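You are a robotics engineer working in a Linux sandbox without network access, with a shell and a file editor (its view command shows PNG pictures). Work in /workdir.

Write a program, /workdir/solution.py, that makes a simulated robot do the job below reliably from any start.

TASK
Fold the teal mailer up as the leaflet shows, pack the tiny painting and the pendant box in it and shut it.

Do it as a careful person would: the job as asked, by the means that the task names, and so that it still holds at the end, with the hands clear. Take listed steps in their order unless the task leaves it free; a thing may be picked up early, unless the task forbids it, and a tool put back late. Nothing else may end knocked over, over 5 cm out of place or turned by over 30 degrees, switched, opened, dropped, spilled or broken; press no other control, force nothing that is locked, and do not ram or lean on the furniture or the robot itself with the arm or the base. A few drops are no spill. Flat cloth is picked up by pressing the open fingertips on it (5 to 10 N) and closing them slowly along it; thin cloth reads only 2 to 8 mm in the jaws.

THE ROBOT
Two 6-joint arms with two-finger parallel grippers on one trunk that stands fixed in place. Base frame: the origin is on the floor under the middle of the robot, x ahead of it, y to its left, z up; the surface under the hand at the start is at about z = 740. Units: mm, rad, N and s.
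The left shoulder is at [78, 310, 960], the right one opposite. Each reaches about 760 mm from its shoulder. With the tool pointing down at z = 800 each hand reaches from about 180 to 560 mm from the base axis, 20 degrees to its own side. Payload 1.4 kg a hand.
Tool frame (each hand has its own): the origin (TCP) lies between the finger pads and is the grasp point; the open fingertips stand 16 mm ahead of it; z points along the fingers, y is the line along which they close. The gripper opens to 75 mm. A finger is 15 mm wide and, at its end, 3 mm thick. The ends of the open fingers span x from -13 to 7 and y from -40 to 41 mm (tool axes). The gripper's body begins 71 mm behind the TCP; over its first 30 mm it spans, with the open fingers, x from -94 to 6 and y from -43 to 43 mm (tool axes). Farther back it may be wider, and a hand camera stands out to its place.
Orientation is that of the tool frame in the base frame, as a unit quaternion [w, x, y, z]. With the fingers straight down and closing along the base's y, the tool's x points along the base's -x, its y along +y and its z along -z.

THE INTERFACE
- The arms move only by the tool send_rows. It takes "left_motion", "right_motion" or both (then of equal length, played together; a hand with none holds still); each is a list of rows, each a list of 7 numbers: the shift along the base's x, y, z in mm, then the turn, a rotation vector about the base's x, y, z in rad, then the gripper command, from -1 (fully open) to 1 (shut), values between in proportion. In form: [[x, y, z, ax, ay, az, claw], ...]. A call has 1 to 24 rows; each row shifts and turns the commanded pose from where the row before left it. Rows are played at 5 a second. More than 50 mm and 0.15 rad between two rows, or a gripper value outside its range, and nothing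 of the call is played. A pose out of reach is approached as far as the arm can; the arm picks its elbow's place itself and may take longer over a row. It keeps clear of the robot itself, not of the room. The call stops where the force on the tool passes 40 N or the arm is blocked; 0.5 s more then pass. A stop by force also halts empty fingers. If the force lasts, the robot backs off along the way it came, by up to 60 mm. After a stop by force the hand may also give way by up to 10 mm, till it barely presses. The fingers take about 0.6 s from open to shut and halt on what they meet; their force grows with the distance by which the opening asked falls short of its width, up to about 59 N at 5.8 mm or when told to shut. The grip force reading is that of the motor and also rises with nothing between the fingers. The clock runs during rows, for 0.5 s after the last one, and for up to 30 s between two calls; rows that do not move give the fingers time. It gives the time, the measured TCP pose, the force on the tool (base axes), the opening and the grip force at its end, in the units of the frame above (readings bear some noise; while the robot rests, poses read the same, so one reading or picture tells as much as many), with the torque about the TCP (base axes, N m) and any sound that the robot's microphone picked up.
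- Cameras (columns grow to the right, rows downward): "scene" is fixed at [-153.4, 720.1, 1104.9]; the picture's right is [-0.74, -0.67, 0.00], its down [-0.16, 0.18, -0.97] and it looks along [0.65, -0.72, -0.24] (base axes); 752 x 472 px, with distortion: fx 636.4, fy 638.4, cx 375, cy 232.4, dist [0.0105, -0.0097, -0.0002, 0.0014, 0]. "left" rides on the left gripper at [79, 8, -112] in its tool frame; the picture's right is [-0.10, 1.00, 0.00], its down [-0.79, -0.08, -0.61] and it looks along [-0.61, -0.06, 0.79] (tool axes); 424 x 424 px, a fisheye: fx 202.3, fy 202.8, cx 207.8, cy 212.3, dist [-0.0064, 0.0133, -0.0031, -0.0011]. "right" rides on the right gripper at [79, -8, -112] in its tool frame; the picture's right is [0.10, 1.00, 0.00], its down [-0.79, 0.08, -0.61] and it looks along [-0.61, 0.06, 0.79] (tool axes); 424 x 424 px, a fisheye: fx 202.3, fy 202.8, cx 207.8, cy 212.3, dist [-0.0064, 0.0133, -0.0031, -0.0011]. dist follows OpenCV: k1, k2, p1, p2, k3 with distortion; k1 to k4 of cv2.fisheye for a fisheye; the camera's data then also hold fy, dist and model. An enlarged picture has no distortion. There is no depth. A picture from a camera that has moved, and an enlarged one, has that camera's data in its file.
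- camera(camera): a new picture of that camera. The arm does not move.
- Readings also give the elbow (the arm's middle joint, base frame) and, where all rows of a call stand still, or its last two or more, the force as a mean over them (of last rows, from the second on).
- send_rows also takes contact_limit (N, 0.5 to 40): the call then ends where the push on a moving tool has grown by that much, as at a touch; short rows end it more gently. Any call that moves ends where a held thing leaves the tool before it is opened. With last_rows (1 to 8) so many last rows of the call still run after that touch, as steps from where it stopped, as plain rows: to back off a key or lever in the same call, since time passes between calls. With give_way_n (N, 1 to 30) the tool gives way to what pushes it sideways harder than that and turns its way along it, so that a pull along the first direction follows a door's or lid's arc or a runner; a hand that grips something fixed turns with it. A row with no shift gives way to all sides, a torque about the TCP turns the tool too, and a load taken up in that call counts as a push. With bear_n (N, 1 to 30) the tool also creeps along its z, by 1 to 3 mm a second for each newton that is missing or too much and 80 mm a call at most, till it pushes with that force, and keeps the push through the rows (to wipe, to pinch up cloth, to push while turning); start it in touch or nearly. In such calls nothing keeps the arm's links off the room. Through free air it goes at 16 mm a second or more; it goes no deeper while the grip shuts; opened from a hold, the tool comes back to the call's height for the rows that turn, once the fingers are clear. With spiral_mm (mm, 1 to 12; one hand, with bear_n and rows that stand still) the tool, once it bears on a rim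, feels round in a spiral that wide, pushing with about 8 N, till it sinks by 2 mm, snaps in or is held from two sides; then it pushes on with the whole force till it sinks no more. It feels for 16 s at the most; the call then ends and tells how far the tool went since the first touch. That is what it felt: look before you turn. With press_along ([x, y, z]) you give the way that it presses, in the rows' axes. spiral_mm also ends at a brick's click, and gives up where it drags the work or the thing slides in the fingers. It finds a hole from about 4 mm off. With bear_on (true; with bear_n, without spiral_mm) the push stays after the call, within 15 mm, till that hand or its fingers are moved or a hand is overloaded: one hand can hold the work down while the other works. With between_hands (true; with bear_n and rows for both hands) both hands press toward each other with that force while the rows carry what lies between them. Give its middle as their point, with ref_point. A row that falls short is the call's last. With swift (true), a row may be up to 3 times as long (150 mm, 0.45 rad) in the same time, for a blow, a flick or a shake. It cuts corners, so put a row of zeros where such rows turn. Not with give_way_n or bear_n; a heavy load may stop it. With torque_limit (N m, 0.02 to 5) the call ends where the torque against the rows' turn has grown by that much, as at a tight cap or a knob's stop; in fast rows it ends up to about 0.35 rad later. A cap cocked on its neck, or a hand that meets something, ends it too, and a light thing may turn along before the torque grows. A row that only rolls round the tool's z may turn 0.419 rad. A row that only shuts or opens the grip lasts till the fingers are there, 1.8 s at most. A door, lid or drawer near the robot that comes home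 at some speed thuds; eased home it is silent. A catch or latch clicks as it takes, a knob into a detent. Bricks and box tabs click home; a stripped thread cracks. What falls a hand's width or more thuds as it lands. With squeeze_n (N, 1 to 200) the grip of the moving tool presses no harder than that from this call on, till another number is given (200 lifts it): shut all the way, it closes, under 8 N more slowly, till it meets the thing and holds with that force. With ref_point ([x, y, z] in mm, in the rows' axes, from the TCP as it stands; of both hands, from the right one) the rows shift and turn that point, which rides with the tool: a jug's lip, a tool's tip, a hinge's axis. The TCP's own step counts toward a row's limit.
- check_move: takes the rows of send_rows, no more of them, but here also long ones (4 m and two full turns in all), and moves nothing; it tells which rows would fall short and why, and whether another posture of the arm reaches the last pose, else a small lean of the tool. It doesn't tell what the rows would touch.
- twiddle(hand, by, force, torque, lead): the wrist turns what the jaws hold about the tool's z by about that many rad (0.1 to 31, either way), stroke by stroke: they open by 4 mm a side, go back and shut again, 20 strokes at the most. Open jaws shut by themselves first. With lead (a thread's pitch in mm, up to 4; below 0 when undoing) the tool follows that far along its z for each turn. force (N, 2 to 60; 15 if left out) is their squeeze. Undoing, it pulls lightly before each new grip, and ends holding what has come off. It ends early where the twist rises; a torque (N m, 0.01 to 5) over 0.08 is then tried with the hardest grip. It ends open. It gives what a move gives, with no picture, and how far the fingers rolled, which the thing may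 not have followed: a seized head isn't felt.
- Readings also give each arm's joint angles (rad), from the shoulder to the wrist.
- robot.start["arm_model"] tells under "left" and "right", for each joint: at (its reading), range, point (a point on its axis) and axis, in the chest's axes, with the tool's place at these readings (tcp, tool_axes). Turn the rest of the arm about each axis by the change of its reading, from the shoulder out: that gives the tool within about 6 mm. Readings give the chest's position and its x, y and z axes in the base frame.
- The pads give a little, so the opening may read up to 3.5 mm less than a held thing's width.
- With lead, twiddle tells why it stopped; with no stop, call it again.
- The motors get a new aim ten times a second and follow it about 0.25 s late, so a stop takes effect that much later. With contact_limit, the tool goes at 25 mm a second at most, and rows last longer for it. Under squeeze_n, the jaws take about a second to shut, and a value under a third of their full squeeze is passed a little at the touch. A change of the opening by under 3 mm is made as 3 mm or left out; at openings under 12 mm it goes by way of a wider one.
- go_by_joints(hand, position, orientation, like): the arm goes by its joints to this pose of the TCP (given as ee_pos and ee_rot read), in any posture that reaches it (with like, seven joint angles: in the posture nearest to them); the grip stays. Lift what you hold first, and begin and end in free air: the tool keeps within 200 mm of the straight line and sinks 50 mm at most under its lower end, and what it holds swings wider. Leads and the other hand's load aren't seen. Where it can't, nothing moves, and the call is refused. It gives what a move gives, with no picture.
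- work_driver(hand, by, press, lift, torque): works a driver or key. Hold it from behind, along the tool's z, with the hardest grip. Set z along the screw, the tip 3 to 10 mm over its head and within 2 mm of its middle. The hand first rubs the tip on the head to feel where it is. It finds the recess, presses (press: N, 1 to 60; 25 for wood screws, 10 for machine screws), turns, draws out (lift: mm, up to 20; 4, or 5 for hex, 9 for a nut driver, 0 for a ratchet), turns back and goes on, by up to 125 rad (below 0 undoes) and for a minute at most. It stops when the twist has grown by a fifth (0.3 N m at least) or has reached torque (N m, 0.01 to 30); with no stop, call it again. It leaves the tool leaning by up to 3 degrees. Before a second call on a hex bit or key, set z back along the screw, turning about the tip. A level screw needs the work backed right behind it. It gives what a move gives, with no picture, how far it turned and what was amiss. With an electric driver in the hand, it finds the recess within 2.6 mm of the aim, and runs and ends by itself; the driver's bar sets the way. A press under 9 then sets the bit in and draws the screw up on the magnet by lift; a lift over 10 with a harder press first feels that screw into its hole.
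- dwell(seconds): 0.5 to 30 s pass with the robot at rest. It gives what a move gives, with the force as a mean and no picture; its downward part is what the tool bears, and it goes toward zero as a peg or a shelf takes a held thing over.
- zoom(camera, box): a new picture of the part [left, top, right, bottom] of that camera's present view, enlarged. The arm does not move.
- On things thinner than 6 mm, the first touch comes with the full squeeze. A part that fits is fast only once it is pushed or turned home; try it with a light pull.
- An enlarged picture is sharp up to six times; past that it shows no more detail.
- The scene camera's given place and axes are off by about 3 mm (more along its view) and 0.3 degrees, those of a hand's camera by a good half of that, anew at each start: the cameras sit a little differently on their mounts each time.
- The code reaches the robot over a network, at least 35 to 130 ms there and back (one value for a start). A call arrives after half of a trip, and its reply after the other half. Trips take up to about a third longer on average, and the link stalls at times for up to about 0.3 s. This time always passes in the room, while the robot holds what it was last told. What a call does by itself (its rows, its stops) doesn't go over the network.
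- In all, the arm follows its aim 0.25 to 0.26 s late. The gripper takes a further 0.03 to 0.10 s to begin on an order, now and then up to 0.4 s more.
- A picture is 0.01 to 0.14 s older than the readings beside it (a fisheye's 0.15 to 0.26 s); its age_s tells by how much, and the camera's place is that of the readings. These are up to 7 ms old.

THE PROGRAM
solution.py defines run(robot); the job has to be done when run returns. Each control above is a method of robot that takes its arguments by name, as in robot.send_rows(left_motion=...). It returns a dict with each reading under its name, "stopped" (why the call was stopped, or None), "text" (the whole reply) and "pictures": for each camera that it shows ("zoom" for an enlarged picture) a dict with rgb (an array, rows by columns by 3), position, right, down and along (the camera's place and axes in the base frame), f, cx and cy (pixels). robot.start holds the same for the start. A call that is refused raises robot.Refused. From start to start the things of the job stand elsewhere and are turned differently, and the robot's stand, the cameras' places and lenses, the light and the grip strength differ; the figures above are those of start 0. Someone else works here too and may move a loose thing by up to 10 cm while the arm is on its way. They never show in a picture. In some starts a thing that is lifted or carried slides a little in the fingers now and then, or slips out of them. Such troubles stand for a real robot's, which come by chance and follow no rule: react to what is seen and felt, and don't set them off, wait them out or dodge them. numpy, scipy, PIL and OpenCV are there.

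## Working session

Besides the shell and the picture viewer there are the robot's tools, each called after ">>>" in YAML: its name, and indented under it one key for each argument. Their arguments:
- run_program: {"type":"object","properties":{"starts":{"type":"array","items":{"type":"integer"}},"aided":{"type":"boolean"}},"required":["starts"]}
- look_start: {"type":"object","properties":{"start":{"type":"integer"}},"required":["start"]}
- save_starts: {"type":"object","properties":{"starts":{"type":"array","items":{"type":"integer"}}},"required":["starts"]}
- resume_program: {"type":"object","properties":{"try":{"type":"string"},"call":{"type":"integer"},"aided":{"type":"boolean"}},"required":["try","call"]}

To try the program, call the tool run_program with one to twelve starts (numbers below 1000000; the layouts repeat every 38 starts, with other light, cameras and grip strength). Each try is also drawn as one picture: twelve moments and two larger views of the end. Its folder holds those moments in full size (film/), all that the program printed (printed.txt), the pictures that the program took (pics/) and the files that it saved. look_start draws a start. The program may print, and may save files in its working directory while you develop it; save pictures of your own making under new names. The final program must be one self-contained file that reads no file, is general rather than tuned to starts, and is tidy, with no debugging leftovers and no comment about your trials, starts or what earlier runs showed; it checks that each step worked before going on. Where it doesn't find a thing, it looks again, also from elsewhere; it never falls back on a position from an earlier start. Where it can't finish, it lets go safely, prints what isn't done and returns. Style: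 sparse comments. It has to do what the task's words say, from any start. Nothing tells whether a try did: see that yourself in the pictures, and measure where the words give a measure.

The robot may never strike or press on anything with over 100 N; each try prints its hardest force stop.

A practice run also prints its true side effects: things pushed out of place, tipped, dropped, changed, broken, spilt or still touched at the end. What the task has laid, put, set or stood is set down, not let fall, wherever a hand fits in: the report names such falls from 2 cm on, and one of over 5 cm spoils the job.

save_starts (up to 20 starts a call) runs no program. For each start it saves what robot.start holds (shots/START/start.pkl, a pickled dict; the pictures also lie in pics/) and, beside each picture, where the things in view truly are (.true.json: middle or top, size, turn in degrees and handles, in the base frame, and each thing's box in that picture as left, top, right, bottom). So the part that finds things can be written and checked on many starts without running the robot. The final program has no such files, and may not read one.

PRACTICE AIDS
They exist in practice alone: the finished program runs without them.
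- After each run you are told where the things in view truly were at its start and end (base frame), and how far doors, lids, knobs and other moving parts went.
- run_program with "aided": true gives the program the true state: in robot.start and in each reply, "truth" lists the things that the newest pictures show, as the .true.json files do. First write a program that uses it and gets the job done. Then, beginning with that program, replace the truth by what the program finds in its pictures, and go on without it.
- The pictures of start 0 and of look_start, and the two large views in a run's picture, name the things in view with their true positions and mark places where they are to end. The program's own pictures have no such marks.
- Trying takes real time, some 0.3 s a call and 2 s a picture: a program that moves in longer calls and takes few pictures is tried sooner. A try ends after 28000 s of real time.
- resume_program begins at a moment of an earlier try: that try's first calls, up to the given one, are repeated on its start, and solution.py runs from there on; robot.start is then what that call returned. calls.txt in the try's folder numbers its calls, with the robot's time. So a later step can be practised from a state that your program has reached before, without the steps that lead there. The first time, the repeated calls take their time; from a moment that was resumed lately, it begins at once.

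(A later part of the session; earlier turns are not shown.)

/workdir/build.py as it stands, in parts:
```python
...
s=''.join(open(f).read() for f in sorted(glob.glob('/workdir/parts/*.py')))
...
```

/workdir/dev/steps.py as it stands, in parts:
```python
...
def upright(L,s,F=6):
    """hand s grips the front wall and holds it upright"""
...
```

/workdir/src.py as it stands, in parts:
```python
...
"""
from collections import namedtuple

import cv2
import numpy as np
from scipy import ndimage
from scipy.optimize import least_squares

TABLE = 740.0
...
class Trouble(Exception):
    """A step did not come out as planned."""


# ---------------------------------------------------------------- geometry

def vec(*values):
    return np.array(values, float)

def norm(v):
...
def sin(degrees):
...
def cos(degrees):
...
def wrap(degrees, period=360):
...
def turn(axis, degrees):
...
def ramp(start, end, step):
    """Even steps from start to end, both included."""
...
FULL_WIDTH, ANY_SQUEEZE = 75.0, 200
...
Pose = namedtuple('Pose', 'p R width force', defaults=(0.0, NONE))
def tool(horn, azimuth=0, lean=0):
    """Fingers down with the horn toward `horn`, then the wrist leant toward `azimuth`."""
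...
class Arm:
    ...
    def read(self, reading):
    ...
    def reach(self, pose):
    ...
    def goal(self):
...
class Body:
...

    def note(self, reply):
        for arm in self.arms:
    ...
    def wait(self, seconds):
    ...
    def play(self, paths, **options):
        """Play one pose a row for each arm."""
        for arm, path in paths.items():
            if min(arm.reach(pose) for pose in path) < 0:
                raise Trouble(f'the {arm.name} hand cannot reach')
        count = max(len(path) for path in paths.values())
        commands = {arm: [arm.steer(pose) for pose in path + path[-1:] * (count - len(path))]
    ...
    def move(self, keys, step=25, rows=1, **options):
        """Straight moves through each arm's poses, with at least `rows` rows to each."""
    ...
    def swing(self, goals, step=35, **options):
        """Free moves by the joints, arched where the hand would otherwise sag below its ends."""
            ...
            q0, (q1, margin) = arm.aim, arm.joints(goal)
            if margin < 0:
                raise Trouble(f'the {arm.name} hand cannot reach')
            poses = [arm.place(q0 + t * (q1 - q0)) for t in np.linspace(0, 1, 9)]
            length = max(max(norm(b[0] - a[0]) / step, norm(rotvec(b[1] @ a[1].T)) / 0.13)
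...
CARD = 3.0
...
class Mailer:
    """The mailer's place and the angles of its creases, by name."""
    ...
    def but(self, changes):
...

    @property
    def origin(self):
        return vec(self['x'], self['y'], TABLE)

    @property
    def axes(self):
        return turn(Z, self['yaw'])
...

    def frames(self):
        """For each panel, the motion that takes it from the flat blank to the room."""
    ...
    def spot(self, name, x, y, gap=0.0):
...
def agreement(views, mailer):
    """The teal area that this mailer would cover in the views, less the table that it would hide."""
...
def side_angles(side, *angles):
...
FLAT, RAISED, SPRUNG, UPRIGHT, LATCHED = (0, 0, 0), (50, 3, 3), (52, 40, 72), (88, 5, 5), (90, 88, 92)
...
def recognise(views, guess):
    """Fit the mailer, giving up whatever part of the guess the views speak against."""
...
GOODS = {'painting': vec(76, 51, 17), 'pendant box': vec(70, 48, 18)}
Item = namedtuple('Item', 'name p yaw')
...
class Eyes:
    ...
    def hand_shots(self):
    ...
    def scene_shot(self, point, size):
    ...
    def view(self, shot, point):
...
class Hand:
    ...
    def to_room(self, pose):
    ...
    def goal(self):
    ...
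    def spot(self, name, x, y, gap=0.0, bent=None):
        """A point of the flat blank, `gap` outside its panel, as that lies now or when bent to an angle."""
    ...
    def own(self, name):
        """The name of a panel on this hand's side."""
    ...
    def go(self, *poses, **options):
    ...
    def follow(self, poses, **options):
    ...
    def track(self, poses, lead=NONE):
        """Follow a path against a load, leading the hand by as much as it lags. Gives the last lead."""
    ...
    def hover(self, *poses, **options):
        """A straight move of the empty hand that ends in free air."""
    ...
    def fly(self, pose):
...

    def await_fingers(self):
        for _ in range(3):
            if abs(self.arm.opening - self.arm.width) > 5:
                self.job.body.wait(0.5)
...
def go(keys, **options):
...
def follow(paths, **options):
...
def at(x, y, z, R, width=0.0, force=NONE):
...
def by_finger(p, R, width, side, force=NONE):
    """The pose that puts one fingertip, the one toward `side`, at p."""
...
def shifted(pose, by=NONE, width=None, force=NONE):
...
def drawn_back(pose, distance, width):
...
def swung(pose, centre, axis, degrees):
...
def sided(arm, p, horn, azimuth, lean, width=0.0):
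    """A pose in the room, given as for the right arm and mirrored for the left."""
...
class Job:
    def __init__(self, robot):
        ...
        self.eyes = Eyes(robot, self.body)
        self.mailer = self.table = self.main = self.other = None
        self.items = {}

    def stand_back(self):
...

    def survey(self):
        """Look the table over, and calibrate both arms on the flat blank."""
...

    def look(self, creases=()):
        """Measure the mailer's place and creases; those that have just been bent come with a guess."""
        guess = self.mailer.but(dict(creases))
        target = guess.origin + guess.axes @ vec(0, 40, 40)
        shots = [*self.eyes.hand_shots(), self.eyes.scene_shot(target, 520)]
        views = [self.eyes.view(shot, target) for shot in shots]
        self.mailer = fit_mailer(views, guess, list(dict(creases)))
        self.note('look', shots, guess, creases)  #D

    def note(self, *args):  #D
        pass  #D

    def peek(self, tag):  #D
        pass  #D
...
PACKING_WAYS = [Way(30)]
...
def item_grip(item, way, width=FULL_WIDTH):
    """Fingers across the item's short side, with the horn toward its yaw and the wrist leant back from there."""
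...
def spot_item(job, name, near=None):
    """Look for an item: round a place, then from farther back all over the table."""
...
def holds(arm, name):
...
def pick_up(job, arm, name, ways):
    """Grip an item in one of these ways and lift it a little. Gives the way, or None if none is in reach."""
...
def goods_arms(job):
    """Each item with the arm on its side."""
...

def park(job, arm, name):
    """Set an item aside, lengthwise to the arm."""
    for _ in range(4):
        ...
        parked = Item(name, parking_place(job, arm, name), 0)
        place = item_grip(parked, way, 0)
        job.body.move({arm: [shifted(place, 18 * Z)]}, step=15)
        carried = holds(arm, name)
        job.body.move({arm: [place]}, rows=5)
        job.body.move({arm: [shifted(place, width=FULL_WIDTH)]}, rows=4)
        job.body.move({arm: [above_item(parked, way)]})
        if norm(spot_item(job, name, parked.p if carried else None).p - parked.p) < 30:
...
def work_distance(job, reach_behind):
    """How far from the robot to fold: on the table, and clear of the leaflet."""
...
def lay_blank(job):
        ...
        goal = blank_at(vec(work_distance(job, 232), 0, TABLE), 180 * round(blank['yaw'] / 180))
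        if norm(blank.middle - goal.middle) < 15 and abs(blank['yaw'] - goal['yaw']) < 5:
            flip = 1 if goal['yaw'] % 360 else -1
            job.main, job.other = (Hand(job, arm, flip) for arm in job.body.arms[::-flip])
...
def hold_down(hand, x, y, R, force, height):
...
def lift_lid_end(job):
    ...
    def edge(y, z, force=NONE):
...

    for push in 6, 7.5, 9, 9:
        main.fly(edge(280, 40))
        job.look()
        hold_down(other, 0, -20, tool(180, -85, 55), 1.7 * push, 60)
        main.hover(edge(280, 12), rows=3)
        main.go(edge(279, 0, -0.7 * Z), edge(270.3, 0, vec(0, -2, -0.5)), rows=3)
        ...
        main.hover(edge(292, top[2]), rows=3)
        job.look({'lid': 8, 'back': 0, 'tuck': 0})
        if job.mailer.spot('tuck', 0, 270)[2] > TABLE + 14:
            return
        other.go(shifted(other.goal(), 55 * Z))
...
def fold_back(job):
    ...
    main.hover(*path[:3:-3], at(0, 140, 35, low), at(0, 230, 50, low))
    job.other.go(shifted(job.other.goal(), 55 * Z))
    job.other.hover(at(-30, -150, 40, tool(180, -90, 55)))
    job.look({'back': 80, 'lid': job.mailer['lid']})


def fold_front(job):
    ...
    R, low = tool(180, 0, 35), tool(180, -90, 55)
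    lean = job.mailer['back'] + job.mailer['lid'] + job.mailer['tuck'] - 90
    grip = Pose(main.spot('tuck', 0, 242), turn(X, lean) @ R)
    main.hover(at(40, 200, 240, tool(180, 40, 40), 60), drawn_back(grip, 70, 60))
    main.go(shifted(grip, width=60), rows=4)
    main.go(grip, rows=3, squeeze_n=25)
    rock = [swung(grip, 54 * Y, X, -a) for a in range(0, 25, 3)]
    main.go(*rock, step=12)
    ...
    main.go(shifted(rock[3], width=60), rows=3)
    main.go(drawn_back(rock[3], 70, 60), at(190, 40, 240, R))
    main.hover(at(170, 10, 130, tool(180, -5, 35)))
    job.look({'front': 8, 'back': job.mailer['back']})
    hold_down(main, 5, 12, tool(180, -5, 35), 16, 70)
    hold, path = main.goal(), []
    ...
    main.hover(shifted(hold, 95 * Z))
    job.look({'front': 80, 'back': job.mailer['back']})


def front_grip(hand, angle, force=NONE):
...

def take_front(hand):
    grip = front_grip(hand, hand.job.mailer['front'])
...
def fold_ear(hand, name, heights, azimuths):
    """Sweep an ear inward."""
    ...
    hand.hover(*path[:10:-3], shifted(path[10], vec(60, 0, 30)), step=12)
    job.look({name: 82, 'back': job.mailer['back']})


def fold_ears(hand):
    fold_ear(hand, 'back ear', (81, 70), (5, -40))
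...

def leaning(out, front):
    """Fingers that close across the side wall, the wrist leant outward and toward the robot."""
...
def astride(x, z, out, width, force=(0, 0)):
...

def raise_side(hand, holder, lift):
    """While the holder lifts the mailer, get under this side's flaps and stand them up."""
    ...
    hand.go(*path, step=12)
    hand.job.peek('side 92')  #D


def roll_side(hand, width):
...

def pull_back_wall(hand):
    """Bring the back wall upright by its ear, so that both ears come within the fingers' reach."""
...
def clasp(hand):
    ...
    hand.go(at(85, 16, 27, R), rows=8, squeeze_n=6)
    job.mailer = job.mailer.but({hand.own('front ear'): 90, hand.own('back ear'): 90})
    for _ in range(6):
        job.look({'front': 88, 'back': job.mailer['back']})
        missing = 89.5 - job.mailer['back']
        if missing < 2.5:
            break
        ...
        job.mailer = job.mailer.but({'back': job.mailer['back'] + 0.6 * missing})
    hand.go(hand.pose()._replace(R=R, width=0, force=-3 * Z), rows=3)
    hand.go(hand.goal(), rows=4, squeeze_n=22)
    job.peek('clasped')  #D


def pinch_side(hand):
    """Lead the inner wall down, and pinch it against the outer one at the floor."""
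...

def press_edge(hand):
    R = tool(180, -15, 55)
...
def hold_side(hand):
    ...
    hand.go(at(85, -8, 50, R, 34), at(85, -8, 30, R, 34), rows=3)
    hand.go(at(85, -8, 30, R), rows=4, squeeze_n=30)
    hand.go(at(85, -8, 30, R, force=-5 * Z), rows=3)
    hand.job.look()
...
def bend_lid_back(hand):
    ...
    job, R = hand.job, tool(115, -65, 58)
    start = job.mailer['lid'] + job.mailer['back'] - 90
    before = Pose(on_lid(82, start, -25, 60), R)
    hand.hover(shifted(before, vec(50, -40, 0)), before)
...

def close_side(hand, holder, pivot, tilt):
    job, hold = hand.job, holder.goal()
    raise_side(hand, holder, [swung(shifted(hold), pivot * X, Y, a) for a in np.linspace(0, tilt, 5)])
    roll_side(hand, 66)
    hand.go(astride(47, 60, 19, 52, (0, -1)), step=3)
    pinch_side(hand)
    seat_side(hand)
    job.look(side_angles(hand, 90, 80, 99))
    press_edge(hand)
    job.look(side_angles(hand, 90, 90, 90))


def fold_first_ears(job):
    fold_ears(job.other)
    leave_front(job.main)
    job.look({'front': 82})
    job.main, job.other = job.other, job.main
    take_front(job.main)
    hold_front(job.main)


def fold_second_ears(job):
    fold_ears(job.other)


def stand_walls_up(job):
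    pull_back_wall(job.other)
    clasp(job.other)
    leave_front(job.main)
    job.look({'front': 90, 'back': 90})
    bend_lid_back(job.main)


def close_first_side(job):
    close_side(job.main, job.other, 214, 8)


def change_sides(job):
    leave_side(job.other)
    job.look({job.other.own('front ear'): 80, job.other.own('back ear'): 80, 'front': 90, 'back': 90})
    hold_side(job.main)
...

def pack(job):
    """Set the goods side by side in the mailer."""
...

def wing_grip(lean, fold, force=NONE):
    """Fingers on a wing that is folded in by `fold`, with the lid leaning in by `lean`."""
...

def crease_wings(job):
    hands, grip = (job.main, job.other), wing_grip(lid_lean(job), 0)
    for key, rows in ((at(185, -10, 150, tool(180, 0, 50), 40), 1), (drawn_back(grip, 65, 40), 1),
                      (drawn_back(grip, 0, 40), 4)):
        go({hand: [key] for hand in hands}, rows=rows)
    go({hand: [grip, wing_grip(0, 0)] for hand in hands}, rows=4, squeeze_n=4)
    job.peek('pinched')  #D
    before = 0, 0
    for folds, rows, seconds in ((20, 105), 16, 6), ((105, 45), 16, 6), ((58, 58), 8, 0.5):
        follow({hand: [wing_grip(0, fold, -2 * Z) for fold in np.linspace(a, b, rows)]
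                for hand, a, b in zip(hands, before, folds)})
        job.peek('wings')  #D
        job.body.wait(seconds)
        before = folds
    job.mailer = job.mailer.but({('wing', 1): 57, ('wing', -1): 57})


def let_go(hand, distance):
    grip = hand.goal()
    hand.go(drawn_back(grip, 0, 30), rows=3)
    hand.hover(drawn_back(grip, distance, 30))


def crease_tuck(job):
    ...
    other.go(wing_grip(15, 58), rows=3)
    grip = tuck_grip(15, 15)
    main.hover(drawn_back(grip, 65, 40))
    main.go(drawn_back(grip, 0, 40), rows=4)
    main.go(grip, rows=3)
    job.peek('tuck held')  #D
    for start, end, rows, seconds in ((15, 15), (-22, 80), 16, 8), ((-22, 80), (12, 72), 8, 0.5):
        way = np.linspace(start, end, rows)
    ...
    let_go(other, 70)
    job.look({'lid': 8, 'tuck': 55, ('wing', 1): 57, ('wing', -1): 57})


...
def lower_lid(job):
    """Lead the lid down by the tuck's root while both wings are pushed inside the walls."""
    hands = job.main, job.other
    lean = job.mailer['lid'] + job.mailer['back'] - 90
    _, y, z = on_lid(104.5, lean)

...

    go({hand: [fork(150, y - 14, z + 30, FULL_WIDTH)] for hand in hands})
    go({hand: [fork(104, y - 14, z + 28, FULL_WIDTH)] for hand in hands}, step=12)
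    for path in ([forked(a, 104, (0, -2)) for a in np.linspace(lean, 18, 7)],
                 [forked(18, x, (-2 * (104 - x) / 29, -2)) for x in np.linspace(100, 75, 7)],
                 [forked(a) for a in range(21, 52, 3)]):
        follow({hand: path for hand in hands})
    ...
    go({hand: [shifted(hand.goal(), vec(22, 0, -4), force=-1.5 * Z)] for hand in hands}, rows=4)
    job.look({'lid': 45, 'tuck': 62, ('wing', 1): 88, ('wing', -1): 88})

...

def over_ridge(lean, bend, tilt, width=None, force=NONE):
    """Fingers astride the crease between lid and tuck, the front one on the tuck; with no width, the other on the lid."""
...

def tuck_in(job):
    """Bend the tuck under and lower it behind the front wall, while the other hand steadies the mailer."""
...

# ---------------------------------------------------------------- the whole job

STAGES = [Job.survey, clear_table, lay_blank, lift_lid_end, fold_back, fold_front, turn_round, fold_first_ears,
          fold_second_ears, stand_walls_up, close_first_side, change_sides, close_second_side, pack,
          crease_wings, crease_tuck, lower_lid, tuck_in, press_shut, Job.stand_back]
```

```bash
cd /workdir && cp -r parts /tmp/parts_c11 && python3 - <<'E'
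def edit(p,*pairs):
    p='parts/'+p; s=open(p).read()
    for a,b in pairs:
        if isinstance(a,tuple):
            i=s.index(a[0]); j=s.index(a[1],i) if a[1] else len(s); s=s[:i]+b+s[j:]
        else:
            assert s.count(a)==1,(p,a,s.count(a)); s=s.replace(a,b)
    open(p,'w').write(s)
edit('10_base.py',('''    """A step did not come out as planned."""
''','''    """A step did not come out as planned."""


def require(condition, complaint):
    if not condition:
        raise Trouble(complaint)
'''),
('''            if min(arm.reach(pose) for pose in path) < 0:
                raise Trouble(f'the {arm.name} hand cannot reach')
''','''            require(min(arm.reach(pose) for pose in path) >= 0, f'the {arm.name} hand cannot reach')
'''),
('''            if margin < 0:
                raise Trouble(f'the {arm.name} hand cannot reach')
''','''            require(margin >= 0, f'the {arm.name} hand cannot reach')
'''))
edit('50_hand.py',('''    def await_fingers(self):''','''    def pinch(self, pose, what, **options):
        self.go(pose, **options)
        self.await_fingers()
        require(0.7 < self.arm.opening < 12, f'the fingers missed {what}')

    def await_fingers(self):'''),
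('''            if abs(self.arm.opening - self.arm.width) > 5:''','''            if abs(self.arm.opening - self.arm.width) > 5:'''))
edit('60_job.py',
('''        self.mailer = self.table = self.main = self.other = None
        self.items = {}
''','''        self.mailer = self.views = self.table = self.main = self.other = None
        self.items, self.parked, self.packed, self.way_back = {}, set(), set(), {}
'''),
('''    def survey(self):''','''    def withdraw(self):
        """Put down what is carried, let go, and take both hands away."""
        for arm in self.body.arms:
            self.try_to_move(arm, self.way_back.pop(arm, []))
            here = arm.pose()
            loose = shifted(here, width=min(here.width + 20 * (here.width > 0.7), FULL_WIDTH))
            back = drawn_back(loose, 70, loose.width)
            self.try_to_move(arm, [loose, shifted(back, -35 * (back.p - loose.p) / 70), back,
                                   shifted(back, vec(0, 100 * arm.side, 30))], squeeze_n=ANY_SQUEEZE)
        self.stand_back()

    def try_to_move(self, arm, poses, **options):
        for pose in poses:
            with suppress(Trouble):
                self.body.move({arm: [pose]}, step=15, rows=4, **options)

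    def survey(self):'''),
(('    def look(self','    def note(self'),'''    def look(self, creases=()):
        """Measure the mailer's place and creases; those that have just been bent come with a guess."""
        for _ in range(3):
            guess = self.mailer.but(dict(creases))
            target = guess.origin + guess.axes @ vec(0, 40, 40)
            shots = [*self.eyes.hand_shots(), self.eyes.scene_shot(target, 520)]
            self.views = [self.eyes.view(shot, target) for shot in shots]
            self.mailer = recognise(self.views, guess)
            self.note('look', shots, guess, creases)  #D
            if norm(self.mailer.origin - guess.origin) < 40:
                break

'''))
edit('10_base.py',("from collections import namedtuple\n","from collections import namedtuple\nfrom contextlib import suppress\n"),("from scipy.optimize import least_squares\n",""))
edit('65_goods.py',
('''        place = item_grip(parked, way, 0)
''','''        place = item_grip(parked, way, 0)
        job.way_back[arm] = [shifted(arm.goal(), -18 * Z)]
'''),
('''        job.body.move({arm: [place]}, rows=5)
''','''        job.body.move({arm: [place]}, rows=5)
        del job.way_back[arm]
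'''),
('''        park(job, arm, name)
    job.stand_back()''','''        if name not in job.parked:
            park(job, arm, name)
            job.parked.add(name)
    job.stand_back()'''))
edit('70_drag.py',
('''        if norm(blank.middle - goal.middle) < 15 and abs(blank['yaw'] - goal['yaw']) < 5:
''','''        slack = 3 if blank['lid'] > 4 else 1
        if norm(blank.middle - goal.middle) < 15 * slack and abs(blank['yaw'] - goal['yaw']) < 5 * slack:
'''))
edit('75_walls.py',
('''    for push in 6, 7.5, 9, 9:
        main.fly(edge(280, 40))
        job.look()
        hold_down(other, 0, -20, tool(180, -85, 55), 1.7 * push, 60)
''','''    def lifted():
        return job.mailer.spot('tuck', 0, 270)[2] > TABLE + 14

    for push in 6, 7.5, 9, 9:
        main.fly(edge(280, 40))
        job.look()
        hold_down(other, 0, -20, tool(180, -85, 55), 1.7 * push, 60)
        if lifted():
            return
'''),
('''        job.look({'lid': 8, 'back': 0, 'tuck': 0})
        if job.mailer.spot('tuck', 0, 270)[2] > TABLE + 14:
''','''        job.look({'lid': 8, 'tuck': 1})
        if lifted():
'''),
('''    job.other.go(shifted(job.other.goal(), 55 * Z))
    job.other.hover(at(-30, -150, 40, tool(180, -90, 55)))
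    job.look({'back': 80, 'lid': job.mailer['lid']})
''','''    job.other.hover(shifted(job.other.goal(), 55 * Z), at(-30, -150, 40, tool(180, -90, 55)))
    job.look({'back': 80, 'lid': 14})


def round_lid(hand):
    """Pass the standing lid on the robot's side."""
    hand.hover(at(190, 40, 240, tool(180, 0, 35)), at(170, 10, 130, tool(180, -5, 35)))
'''),
('''    lean = job.mailer['back'] + job.mailer['lid'] + job.mailer['tuck'] - 90
    grip = Pose(main.spot('tuck', 0, 242), turn(X, lean) @ R)
''','''    grip = Pose(main.spot('tuck', 0, 242), turn(X, job.mailer.lean + job.mailer['tuck']) @ R)
    other.fly(at(-30, -150, 40, low))
'''),
("    main.go(grip, rows=3, squeeze_n=25)\n","    main.pinch(grip, 'the tuck', rows=3, squeeze_n=25)\n"),
('''    main.go(drawn_back(rock[3], 70, 60), at(190, 40, 240, R))
    main.hover(at(170, 10, 130, tool(180, -5, 35)))
    job.look({'front': 8, 'back': job.mailer['back']})
''','''    main.go(drawn_back(rock[3], 70, 60))
    round_lid(main)
    job.look({'front': 8})
'''),
("    job.look({'front': 80, 'back': job.mailer['back']})\n","    job.look({'front': 80})\n"),
(('def take_front(hand):',None),'''def work_place(job):
    return Mailer({'x': work_distance(job, 215) + 15, 'yaw': job.mailer['yaw'] + wrap(-90 - job.mailer['yaw'])})


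def astray(job, distance, angle):
    place = work_place(job)
    return norm(job.mailer.origin - place.origin) > distance or abs(job.mailer['yaw'] - place['yaw']) > angle


def hold_front(hand):
    """Take the front wall, bring the mailer before the robot, facing it, and hold it there."""
    job, start, end = hand.job, hand.job.mailer, work_place(hand.job)
    grip = front_grip(hand, start['front'])
    if hand.goal().p[1] > 60:
        round_lid(hand)
    hand.hover(shifted(grip, 45 * Z, 40))
    hand.go(shifted(grip, width=40), rows=4)
    hand.pinch(grip, 'the front wall', rows=3, squeeze_n=45)
    if astray(job, 15, 4):
        path, count = [], max(norm(end.origin - start.origin) / 6, abs(end['yaw'] - start['yaw']) / 3.75)
        for t in np.linspace(0, 1, int(count) + 3)[1:]:
            job.mailer = start.but({name: start[name] + t * (end[name] - start[name]) for name in ('x', 'y', 'yaw')})
            path.append(hand.to_room(shifted(grip, 3 * Z)))
        job.body.play({hand.arm: path})
    hand.go(front_grip(hand, 88, -6 * Z), rows=3)
    job.look({'front': 88})
    require(not astray(job, 30, 10), 'the mailer did not come along')
    for each in job.main, job.other:
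        each.flip = -each.arm.side


def leave_front(hand):
    grip = hand.pose()._replace(R=hand.goal().R, width=30)
    hand.go(grip, rows=3)
    hand.hover(shifted(grip, vec(45, 0, 70)), at(200, -60, 130, tool(180, 0, 40)))


def bring_home(hand):
    if astray(hand.job, 25, 7):
        hold_front(hand)
        leave_front(hand)
        hand.job.look()
'''))
edit('20_mailer.py',('''    def frames(self):''','''    @property
    def lean(self):
        """How far the lid leans in from the upright."""
        return self['back'] + self['lid'] - 90

    def frames(self):'''))
edit('80_sides.py',
('''    job.look({name: 82, 'back': job.mailer['back']})
''','''    job.look({name: 82})
    if agreement(job.views, job.mailer.but({name: 0})) > agreement(job.views, job.mailer) + 30:
        job.mailer = job.mailer.but({name: 0})
'''),
(('def fold_ears(hand):','def leaning'),'''def ears_folded(hand):
    return all(hand.job.mailer[hand.own(name)] for name in ('back ear', 'front ear'))


def fold_ears(hand):
    for name, heights, azimuths in 2 * [('back ear', (81, 70), (5, -40)), ('front ear', (-73, -73), (-28, -15))]:
        if not hand.job.mailer[hand.own(name)]:
            fold_ear(hand, name, heights, azimuths)
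    require(ears_folded(hand), 'an ear still stands out')


'''),
('''    hand.job.peek('side 92')  #D
''','''    hand.job.look(side_angles(hand.flip, *UPRIGHT))
    require(side_is(hand, UPRIGHT), 'a side wall did not come up')
'''),
('''def raise_side(''','''def side_is(hand, angles):
    return all(hand.job.mailer[name] == angle for name, angle in side_angles(hand.flip, *angles).items())


def raise_side('''),
('''def pull_back_wall(hand):''','''def catch_side(hand):
    """Push up a side wall that has been rolled before and has sprung open."""
    hand.hover(astride(125, 120, 40, 66))
    hand.go(astride(105, 82, 40, 66), astride(44, 74, 40, 66, (-1.5, 0)), step=6)


def pull_back_wall(hand):'''),
('''    job.mailer = job.mailer.but({hand.own('front ear'): 90, hand.own('back ear'): 90})
    for _ in range(6):
        job.look({'front': 88, 'back': job.mailer['back']})
        missing = 89.5 - job.mailer['back']
''','''    require(norm(hand.pose().p - hand.goal().p) < 9, 'the fingers did not get round both ears')
    job.mailer = job.mailer.but({'back': 82})
    for _ in range(6):
        job.look({'front': 88})
        missing = 89.5 - job.mailer['back']
'''),
('''    hand.go(hand.pose()._replace(R=R, width=0, force=-3 * Z), rows=3)
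    hand.go(hand.goal(), rows=4, squeeze_n=22)
''','''    require(-2 < missing < 4, 'the back wall does not stand upright')
    hand.go(hand.pose()._replace(R=R, width=0, force=-3 * Z), rows=3)
    hand.go(hand.goal(), rows=4, squeeze_n=22)
'''),
(('def pinch_side(hand):','def press_edge'),'''def lead_down(hand):
    """Lead the inner wall down into the mailer, with the other finger outside."""
    down = 0, -1
    hand.go(astride(47, 60, 19, 52, down), astride(47, 55, 17, 50, down), astride(48, 46, 13, 49, down), step=3)
    hand.go(astride(52, 20, 0, 42, down), step=5)
    hand.go(astride(55, 6, -2, 42, (0, -2)), step=4)
    hand.job.peek('floor')  #D


def seat_tabs(hand):
    """Pinch the inner wall home at the floor, then wipe it down so that its tabs click into the slots."""
    R, body = leaning(-2, 31), hand.job.body
    clicks = body.clicks
    for _ in range(3):
        hand.go(astride(62, 6, -2, 30, (0, -1)), step=3, squeeze_n=40)
        hand.go(at(85, -10, 6, R, force=-Z), rows=8)
        hand.job.peek('pinched')  #D
        hand.go(at(85, -10, 6, R), rows=4, squeeze_n=4)
        hand.go(at(85, -10, 8, R, 24), rows=4)
        hand.go(at(85, -10, 26, R, 24), rows=3)
        hand.go(at(85, -10, 26, R), rows=7, squeeze_n=6)
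        hand.track([at(85, -10, z, R, force=-force * Z) for z, force in np.linspace((24, 4), (14, 9), 4)])
        hand.job.peek('seated')  #D
        hand.go(hand.pose()._replace(R=R, width=0, force=-3 * Z), rows=3)
        hand.go(shifted(hand.goal(), width=24), rows=4)
        if body.clicks > clicks:
            break
    hand.hover(at(85, -30, 90, R, 24), rows=4)


'''),
('''    hand.go(at(85, -8, 30, R), rows=4, squeeze_n=30)
''','''    hand.pinch(at(85, -8, 30, R), 'the side wall', rows=4, squeeze_n=30)
'''),
("    start = job.mailer['lid'] + job.mailer['back'] - 90\n","    start = job.mailer.lean\n"),
(('def close_side(',None),'''def close_side(hand, holder, pivot, tilt):
    job, hold = hand.job, holder.goal()
    if job.mailer[hand.own('inner')] > 30:
        catch_side(hand)
    else:
        raise_side(hand, holder, [swung(shifted(hold), pivot * X, Y, a) for a in np.linspace(0, tilt, 5)])
        roll_side(hand, 66)
    lead_down(hand)
    seat_tabs(hand)
    job.look(side_angles(hand.flip, *LATCHED))
    if side_is(hand, LATCHED):
        press_edge(hand)
    leave_side(holder)
    job.look()


def fold_first_ears(job):
    hold_front(job.main)
    fold_ears(job.other)
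    leave_front(job.main)
    job.look({'front': 82})


def fold_second_ears(job):
    hold_front(job.other)
    fold_ears(job.main)


def stand_walls_up(job):
    pull_back_wall(job.main)
    clasp(job.main)
    leave_front(job.other)
    job.look()
    require(job.mailer['front'] > 80, 'the front wall fell back')
    bend_lid_back(job.other)


def close_first_side(job):
    close_side(job.other, job.main, 214, 8)


def close_second_side(job):
    bring_home(job.other)
    hold_side(job.other)
    close_side(job.main, job.other, 90, 12)
'''))
edit('85_shut.py',
(('def pack(job):','def wing_grip'),'''def pack_item(job, arm, name):
    body = job.body
    way = pick_up(job, arm, name, PACKING_WAYS)
    if not way:
        park(job, arm, name)
        way = pick_up(job, arm, name, PACKING_WAYS)
    require(way, f'the {name} is out of reach')
    lifted = arm.goal()
    job.way_back[arm] = [shifted(lifted, -18 * Z)]
    job.look()
    mailer = job.mailer
    inside = Item(name, mailer.origin + mailer.axes @ vec(-31 * arm.side, 4, CARD), mailer['yaw'] + 90)
    place = item_grip(inside, way, 0)
    beside = shifted(place, 24 * Z + mailer.axes @ vec(-140 * arm.side, -10, 0))
    body.move({arm: [beside._replace(p=vec(*beside.p[:2], lifted.p[2]))]}, step=15)
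    require(holds(arm, name), f'the {name} slipped out')
    job.way_back[arm] = [shifted(beside, 50 * Z), shifted(beside, -(24 + CARD) * Z)]
    body.move({arm: [shifted(beside, 50 * Z), shifted(place, 74 * Z + mailer.axes @ (-10 * Y))]}, step=15)
    job.peek('over')  #D
    carried = holds(arm, name)
    if carried:
        body.move({arm: [shifted(place, 30 * Z), place]}, step=8)
        body.move({arm: [shifted(place, width=arm.opening + 8)]}, rows=4)
        job.peek('set')  #D
        body.move({arm: [drawn_back(shifted(place, 30 * Z), 60, arm.width)]}, step=12)
    del job.way_back[arm]
    body.swing({arm: sided(arm, vec(350, -220, 900), 0, 180, 25)})
    if not carried:
        # It fell either into the mailer or beside it.
        with suppress(Trouble):
            spot_item(job, name)
            return
    job.packed.add(name)


def pack(job):
    """Set the goods side by side in the mailer."""
    bring_home(job.main)
    job.stand_back()
    for arm, name in goods_arms(job):
        if name not in job.packed:
            pack_item(job, arm, name)
    job.look()


'''),
(('def crease_wings(job):','def let_go'),'''def crease_wings(job):
    bring_home(job.main)
    hands = job.main, job.other
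    before = [job.mailer[hand.own('wing')] for hand in hands]
    grips = {hand: wing_grip(job.mailer.lean, fold) for hand, fold in zip(hands, before)}
    go({hand: [at(185, -10, 150, tool(180, 0, 50), 40), drawn_back(grips[hand], 65, 40)] for hand in hands},
       squeeze_n=ANY_SQUEEZE)
    go({hand: [drawn_back(grips[hand], 0, 40)] for hand in hands}, rows=4)
    go({hand: [grips[hand], wing_grip(0, fold)] for hand, fold in zip(hands, before)}, rows=4, squeeze_n=4)
    job.peek('pinched')  #D
    for hand in hands:
        hand.pinch(hand.goal(), 'a wing')
    for folds, rows, seconds in ((20, 105), 16, 6), ((105, 45), 16, 6), ((58, 58), 8, 0.5):
        follow({hand: [wing_grip(0, fold, -2 * Z) for fold in np.linspace(a, b, rows)]
                for hand, a, b in zip(hands, before, folds)})
        job.peek('wings')  #D
        job.body.wait(seconds)
        before = folds
    job.mailer = job.mailer.but({('wing', 1): 57, ('wing', -1): 57})


'''),
('''    grip = tuck_grip(15, 15)
''','''    first = 15, 15 + job.mailer['tuck']
    grip = tuck_grip(*first)
'''),
('''    main.go(grip, rows=3)
    job.peek('tuck held')  #D
    for start, end, rows, seconds in ((15, 15), (-22, 80), 16, 8),''','''    main.pinch(grip, 'the tuck', rows=3, squeeze_n=4)
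    job.peek('tuck held')  #D
    for start, end, rows, seconds in (first, (-22, 80), 16, 8),'''),
("    job.look({'lid': 8, 'tuck': 55, ('wing', 1): 57, ('wing', -1): 57})\n",'''    job.look({'lid': 5, 'tuck': 55})


def flaps_creased(job):
    return job.mailer['tuck'] > 40 and all(job.mailer['wing', side] for side in (1, -1))
'''),
('''    hands = job.main, job.other
    lean = job.mailer['lid'] + job.mailer['back'] - 90
''','''    hands, lean = (job.main, job.other), job.mailer.lean
    first = max(lean, 18)
'''),
("for hand in hands})\n    go({hand: [fork(104,","for hand in hands}, squeeze_n=ANY_SQUEEZE)\n    go({hand: [fork(104,"),
('''np.linspace(lean, 18, 7)],
                 [forked(18, x,''','''np.linspace(lean, first, 7)],
                 [forked(first, x,'''),
("[forked(a) for a in range(21, 52, 3)]):","[forked(a) for a in ramp(first, 51, 3)]):"),
(("    job.look({'lid': 45, 'tuck': 62, ('wing'",'def over_ridge'),'''    job.look({'lid': 45, 'tuck': 70, ('wing', 1): 88, ('wing', -1): 88})
    require(job.mailer.lean > 36, 'the wings did not go in')


'''),
(('def tuck_in(job):',None),'''def bend_tuck(job):
    """Push the tuck under the lid, while the other hand steadies the mailer. Gives the main hand's lead."""
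    main, other, R = job.main, job.other, tool(90, -10, 55)
    main.go(shifted(main.goal(), vec(55, 0, 12)), rows=3)
    above = shifted(over_ridge(45, 62, 0, FULL_WIDTH), 40 * Z)
    main.hover(above._replace(p=vec(110, -15, 175)), above)
    job.look()
    main.go(over_ridge(job.mailer.lean, job.mailer['tuck'], 0, FULL_WIDTH, -Z), rows=5)
    other.hover(shifted(other.goal(), vec(60, 0, 10)), rows=3)
    job.look()
    other.hover(at(125, -10, 85, R))
    other.go(at(85, -10, 72, R), at(85, -10, 64, R, force=-8 * Z), rows=4)
    job.look()
    lead = main.track([over_ridge(job.mailer.lean, bend, 0, FULL_WIDTH, vec(0, push, -1.5))
                       for bend, push in np.linspace((job.mailer['tuck'] + 4, 0.5), (104, 3), 8)])
    job.peek('bent')  #D
    job.look({'tuck': 104})
    return lead


def tuck_in(job):
    """Take the bent tuck and the lid between the fingers, and lower the tuck behind the front wall."""
    main, other, lead = job.main, job.other, bend_tuck(job)
    extra, lean = np.clip(104 - job.mailer['tuck'], -10, 15), job.mailer.lean
    lead = main.track([over_ridge(lean - 6 + a, 106 + extra, 0, force=vec(0, 3 - a / 5, -1.5 - a / 8))
                       for a in (0, 3, 6, 8)], lead)
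    for start, end, bend in (lean + 3, 54, 110), (56, 70, 112):
        lead = main.track([over_ridge(a, bend + extra, max(a - 47, 0), force=vec(0, 1.4, -2.5))
                           for a in np.linspace(start, end, 6)], lead)
        job.peek('entered')  #D
        job.look({'lid': end, 'tuck': bend})
        extra = np.clip(extra + bend - job.mailer['tuck'], -10, 20)
    require(tuck_is_in(job), 'the tuck missed the inside of the front wall')
    grip = main.pose()._replace(R=main.goal().R)
    finger, level = grip.p + grip.width / 2 * vec(0, cos(23), sin(23)), over_ridge(45, 62, 0).R
    press = [by_finger(swung(grip._replace(p=finger), on_lid(0, 0), X, a).p, level, FULL_WIDTH, Y, -4 * Z)
             for a in range(2, 20, 3)]
    main.go(press[0], rows=4)
    job.peek('freed')  #D
    main.follow(press[1:])
    job.peek('lowered')  #D
    main.hover(shifted(press[0], 40 * Z), rows=3)
    other.go(shifted(other.goal(), 2 * Z), rows=3)
    other.hover(shifted(other.goal(), vec(65, 0, 35)))
    job.look({'lid': 82, 'tuck': 95})


def tuck_is_in(job):
    return job.mailer.lean > 63 and job.mailer['tuck'] > 84


def shut_lid(job):
    main, R = job.main, tool(180, -20, 35)
    if not tuck_is_in(job):
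        lower_lid(job)
        tuck_in(job)
    require(tuck_is_in(job), 'the tuck came out again')
    main.hover(Pose(on_lid(85, 70, 25), R))
    main.follow([Pose(on_lid(85, lean, 3), R, force=-np.interp(lean, [70, 90], [2, 8]) * Z) for lean in range(72, 93, 3)])
    job.body.wait(15)
    main.hover(at(30, -30, 120, R), rows=4)
    job.stand_back()
    job.look({'lid': 90, 'tuck': 90})
'''))
open('parts/90_run.py','w').write('''

# ---------------------------------------------------------------- the whole job

Task = namedtuple('Task', 'name done steps')
TASKS = [
    Task('finding the mailer', lambda job: job.items, [Job.survey]),
    Task('setting the goods aside', lambda job: len(job.parked) == len(GOODS), [clear_table]),
    Task('the back wall', lambda job: job.mailer['back'] > 70, [lay_blank, lift_lid_end, fold_back]),
    Task('the front wall', lambda job: job.mailer['front'] > 70, [fold_front]),
    Task('the ears', lambda job: ears_folded(job.other), [fold_first_ears]),
    Task('the first side wall', lambda job: side_is(job.other, LATCHED),
         [fold_second_ears, stand_walls_up, close_first_side]),
    Task('the second side wall', lambda job: side_is(job.main, LATCHED), [close_second_side]),
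    Task('packing', lambda job: len(job.packed) == len(GOODS), [pack]),
    Task('the wings and the tuck', flaps_creased, [crease_wings, crease_tuck]),
    Task('shutting the lid', lambda job: job.mailer.lean > 85 and tuck_is_in(job), [shut_lid])]


def carry_out(job, task):
    """Work at a task till it is seen to be done, starting afresh after a mishap. Tells whether it is done."""
    for _ in range(4):
        try:
            for step in task.steps:
                step(job)
            require(task.done(job), 'it did not come out right')
            return True
        except (Trouble, job.body.robot.Refused) as trouble:
            print(f'Trouble with {task.name}: {trouble}.')
            job.note('trouble', trouble)  #D
        with suppress(Trouble, job.body.robot.Refused):
            job.withdraw()
            if job.items:
                job.look()
        if task.done(job):
            return True
    return False


def run(robot):
    job = Job(robot)
    for number, task in enumerate(TASKS):
        if not carry_out(job, task):
            print('Not done: ' + ', '.join(task.name for task in TASKS[number:]) + '.')
            return
    print('The mailer is folded, packed and shut.')
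''')
edit('60_job.py',("[loose, shifted(back, -35 * (back.p - loose.p) / 70), back,\n                                   shifted(back,","[loose, drawn_back(loose, 35, loose.width), back,\n                                   shifted(back,"))
E
python3 build.py; python3 -m pyflakes src.py 2>/dev/null || python3 -c "import src"; cat dry3.py; grep -n "heard" dev/*.py | head -3; python3 - <<'E'
import sys; sys.path[:0]=['/workdir/dev']
import hook
print([(e[0],e[3].get('heard')) for e in hook.read('/workdir/runs/072_start45') if e[3].get('heard')])
E
```

```text
"""offline reach check of the stages with a perfect robot"""
import sys; sys.path[:0]=['/workdir/dev','/workdir']
import src as S, hook, pickle, numpy as np, traceback
from src import *
np.set_printoptions(precision=1,suppress=True,linewidth=200)
class Fake:
    def __init__(s): s.start=pickle.load(open('shots/5/start.pkl','rb'))
def make(x,yaw,edge=290,leaf=760):
    job=Job(Fake()); job.mailer=blank_at(vec(x,0,TABLE),yaw); t=job.table=Table.__new__(Table); t.edge=edge; t.room=distance_to((GRID[...,0]>=leaf)&(np.abs(GRID[...,1])<200)); return job
W={}
def send(self,commands,**o):
    for i in range(len(next(iter(commands.values())))):
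        B={}
        for a in self.arms:
            q=commands[a][i][0] if a in commands else a.command; B[a]=arm_balls(a.side,q)
            W['reach']=min(W.get('reach',9),inverse(a.side,*forward(a.side,q))[1]); W['plat']=min(W.get('plat',999),platform_gap(*B[a])); W['table']=min(W.get('table',999),(B[a][0][2:,2]-TABLE-B[a][1][2:]).min())
            W['xmax']=max(W.get('xmax',0),(B[a][0][:,0]+B[a][1]).max())
        (c,r),(d,s)=B.values(); W['gap']=min(W.get('gap',999),(np.linalg.norm(c[:,None]-d,axis=-1)-r[:,None]-s).min()); W['rows']=W.get('rows',0)+1
    for a in self.arms: a.q=a.aim+BACKLASH*a.way; a.opening=a.width if a.width else 47
S.Body.send=send; S.Body.wait=lambda s,t:None
def look(self,creases=(),**k): self.mailer=self.mailer.but(dict(creases))
S.Job.look=look; S.spot_item=lambda job,name,near=None: job.items[name]
if __name__=='__main__':
  for x,yaw,edge,leaf in eval(sys.argv[1]):
    job=make(x,yaw,edge,leaf); job.stand_back(); job.items={'painting':Item('painting',vec(520,400,TABLE),0),'pendant box':Item('pendant box',vec(520,-400,TABLE),0)}; print(x,yaw)
    for f in STAGES[2:]:
        W.clear()
        try: f(job)
        except Trouble as e: print('TROUBLE',e,traceback.format_exc().splitlines()[3:7])
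        if W: print('  %-18s'%f.__name__,' '.join('%s %.2f'%kv if kv[0]=='reach' else '%s %.0f'%kv for kv in W.items()))
[(287, 'click, click'), (349, 'click, click')]
```

```bash
cd /workdir && ls && wc -l parts/*.py && cat build.py && cat dev/drive.py && cat solution.py
```

```text
__pycache__
build.py
calib.pkl
dev
dry.py
dry2.py
dry3.py
fb.py
final.py
fit0.py
last.sh
lg.sh
mont.py
parts
pic.py
pics
plot.py
res.sh
runs
shots
snap.py
solution.py
src.py
start0
states
t.py
t2.py
tab.py
tr.py
v
  354 parts/10_base.py
  110 parts/20_mailer.py
  228 parts/30_vision.py
  135 parts/35_table.py
  100 parts/40_eyes.py
  124 parts/50_hand.py
   83 parts/60_job.py
  133 parts/65_goods.py
  140 parts/70_drag.py
  154 parts/75_walls.py
  231 parts/80_sides.py
  223 parts/85_shut.py
   46 parts/90_run.py
 2061 total
import glob,re
s=''.join(open(f).read() for f in sorted(glob.glob('/workdir/parts/*.py')))
open('/workdir/src.py','w').write(s)
t='\n'.join(l for l in s.split('\n') if not l.endswith('#D')); t=re.sub(r'\n{4,}','\n\n\n',t); t=re.sub(r'\n\n\n(    \S)',r'\n\n\1',t)
open('/workdir/final.py','w').write(t)
"""dev driver: stage loop with logs, saved states and an optional truth feed"""
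import sys, os, glob, pickle, traceback, shutil, importlib.util, numpy as np
import hook
from hook import log
NAMES={'front wall':'front','back wall':'back','lid':'lid','tuck flap':'tuck'}
for w,s in(('right',1),('left',-1)):
    NAMES.update({w+' '+a:(b,s) for a,b in(('front ear','front ear'),('back ear','back ear'),('outer wall','outer'),('wall top','top'),('inner wall','inner'),('lid wing','wing'))})
GOODS={'painting':'tiny painting','pendant box':'pendant box'}
def short(k): return k if isinstance(k,str) else {'front ear':'fe','back ear':'be','outer':'o','top':'t','inner':'i','wing':'w'}[k[0]]+'+-'[k[1]<0]
def true_values(R,off,since=0):
    m=R.truth['teal mailer']; v={'x':m['centre'][0]+off[0],'y':m['centre'][1]+off[1],'yaw':m['yaw']}
    v.update({NAMES[k[12:]]:t['now'] for k,t in R.truth.items() if 'now' in t and t['n']>=since}); return v,m
def key(r): return np.r_[r['time']/100,r['left_joint angles'],r['right_joint angles']]
def drive(robot,S,truth=False,stop=None,first=None):
    R=hook.Rec(robot); D=dict(off=np.zeros(3),shown={},looks=[]); shutil.copy(S.__file__,'src_used.py')
    def hands(job):
        o=[]
        for h in(job.main,job.other):
            if h:
                p,g=h.pose(),h.goal(); o.append('%s%s e%s w%.0f'%(h.arm.name[0].upper(),np.rint(p.p).astype(int),np.rint(p.p-g.p).astype(int),p.width))
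        return ' '.join(o)
    def changed(v):
        o=[]
        for k,a in v.items():
            if k not in('x','y','yaw') and abs(a-D['shown'].get(k,0))>1.5: o.append('%s=%.0f'%(short(k),a)); D['shown'][k]=a
        return ' '.join(o)
    def note(job,kind,*a):
        if kind=='look':
            shots,guess,creases=a; v,m=true_values(R,D['off'],R.n-len(shots)); e=job.mailer
            bad=' '.join('%s%+.0f'%(short(k),e[k]-t) for k,t in v.items() if k not in("x","y","yaw") and abs(e[k]-t)>(2 if k in("front","back","lid") else 3.5))
            log(R.n,'  look',[round(v[k]) for k in('x','y','yaw')],'t%d'%m['tilt'],changed(v),'| err %.1f %.1f %.1f'%(e['x']-v['x'],e['y']-v['y'],S.wrap(e['yaw']-v['yaw'])),bad)
            D['looks'].append(dict(n=R.n,stage=D['stage'],cams=[job.eyes.camera(s) for s in shots],guess=guess.values,creases=dict(creases),truth=v,tilt=m['tilt'],est=e.values,arms=[(x.side,x.link_angles()+x.error[:6],x.pose()[:3]) for x in job.body.arms]))
            pickle.dump(D['looks'],open('looks.pkl','wb'))
            if truth: v['yaw']=e['yaw']+S.wrap(v['yaw']-e['yaw']); job.mailer=guess.but(v)
        elif kind=='item':
            name,it=a; t=R.truth[GOODS[name]]
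            log(R.n,'  item',name,t['centre'],t['yaw'],'t%d'%t['tilt'],'| err',it and np.r_[(it.p-t['centre']-D['off'])[:2],S.wrap(it.yaw-t['yaw'],180)])
        else: log(R.n,'  ',kind,*a)
    def peek(job,tag):
        m=job.mailer; job.eyes.scene_shot(m.origin+m.axes@S.vec(0,40,40),480)
        if 'teal mailer' not in R.truth: return log(R.n,'  peek',tag,hands(job))
        v,t=true_values(R,D['off'],R.n); log(R.n,'  peek',tag,'d[%.0f %.0f %.0f] t%d'%(v['x']-m['x'],v['y']-m['y'],S.wrap(v['yaw']-m['yaw']),t['tilt']),changed(v),'|',hands(job))
    S.Job.note=note if 'truth' in robot.start else (lambda *a:None); S.Job.peek=peek
    names=[f.__name__ for f in S.STAGES]
    if robot.start['time']>0.5:
        K=key(robot.start); f=min(glob.glob('/workdir/runs/*/state_*.key.npy'),key=lambda f:(round(np.abs(np.load(f)-K).sum(),3),-os.path.getmtime(f)))
        job,D,R.n,nxt,R.truth=pickle.load(open(f.replace('.key.npy','.pkl'),'rb')); job.body.robot=job.eyes.robot=R; D['looks']=[]; i=names.index(first or nxt); log('resumed',f,np.abs(np.load(f)-K).sum())
    else: job=S.Job(R); i=0
    try:
        for k in range(i,len(names)):
            D['stage']=names[k]; log(R.n,'==',names[k],'t=%.0f'%R.reading['time']); S.STAGES[k](job)
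            if k==0 and 'teal mailer' in R.truth:
                m=R.truth['teal mailer']; D['off']=np.r_[job.mailer.origin[:2]-m['centre'][:2],0]; log('   offset',D['off'],'edge',job.table.edge)
                for n,it in job.items.items(): job.note('item',n,it)
            if names[k]==stop or k+1==len(names): break
            job.body.wait(0.5); job.body.robot=job.eyes.robot=None
            pickle.dump((job,D,R.n,names[k+1],R.truth),open('state_%d.pkl'%R.n,'wb')); np.save('state_%d.key.npy'%R.n,key(R.last)); job.body.robot=job.eyes.robot=R
        log('END',R.n,'t=%.0f'%R.reading['time'])
    except S.Trouble as e: log('TROUBLE',e,traceback.format_exc().splitlines()[-8:-1:2]); job.peek('trouble')
    except Exception: log('CRASH',traceback.format_exc()[-900:])
import sys; sys.path[:0]=['/workdir/dev','/workdir']
import src, drive
def run(robot): drive.drive(robot,src,truth=True)
```

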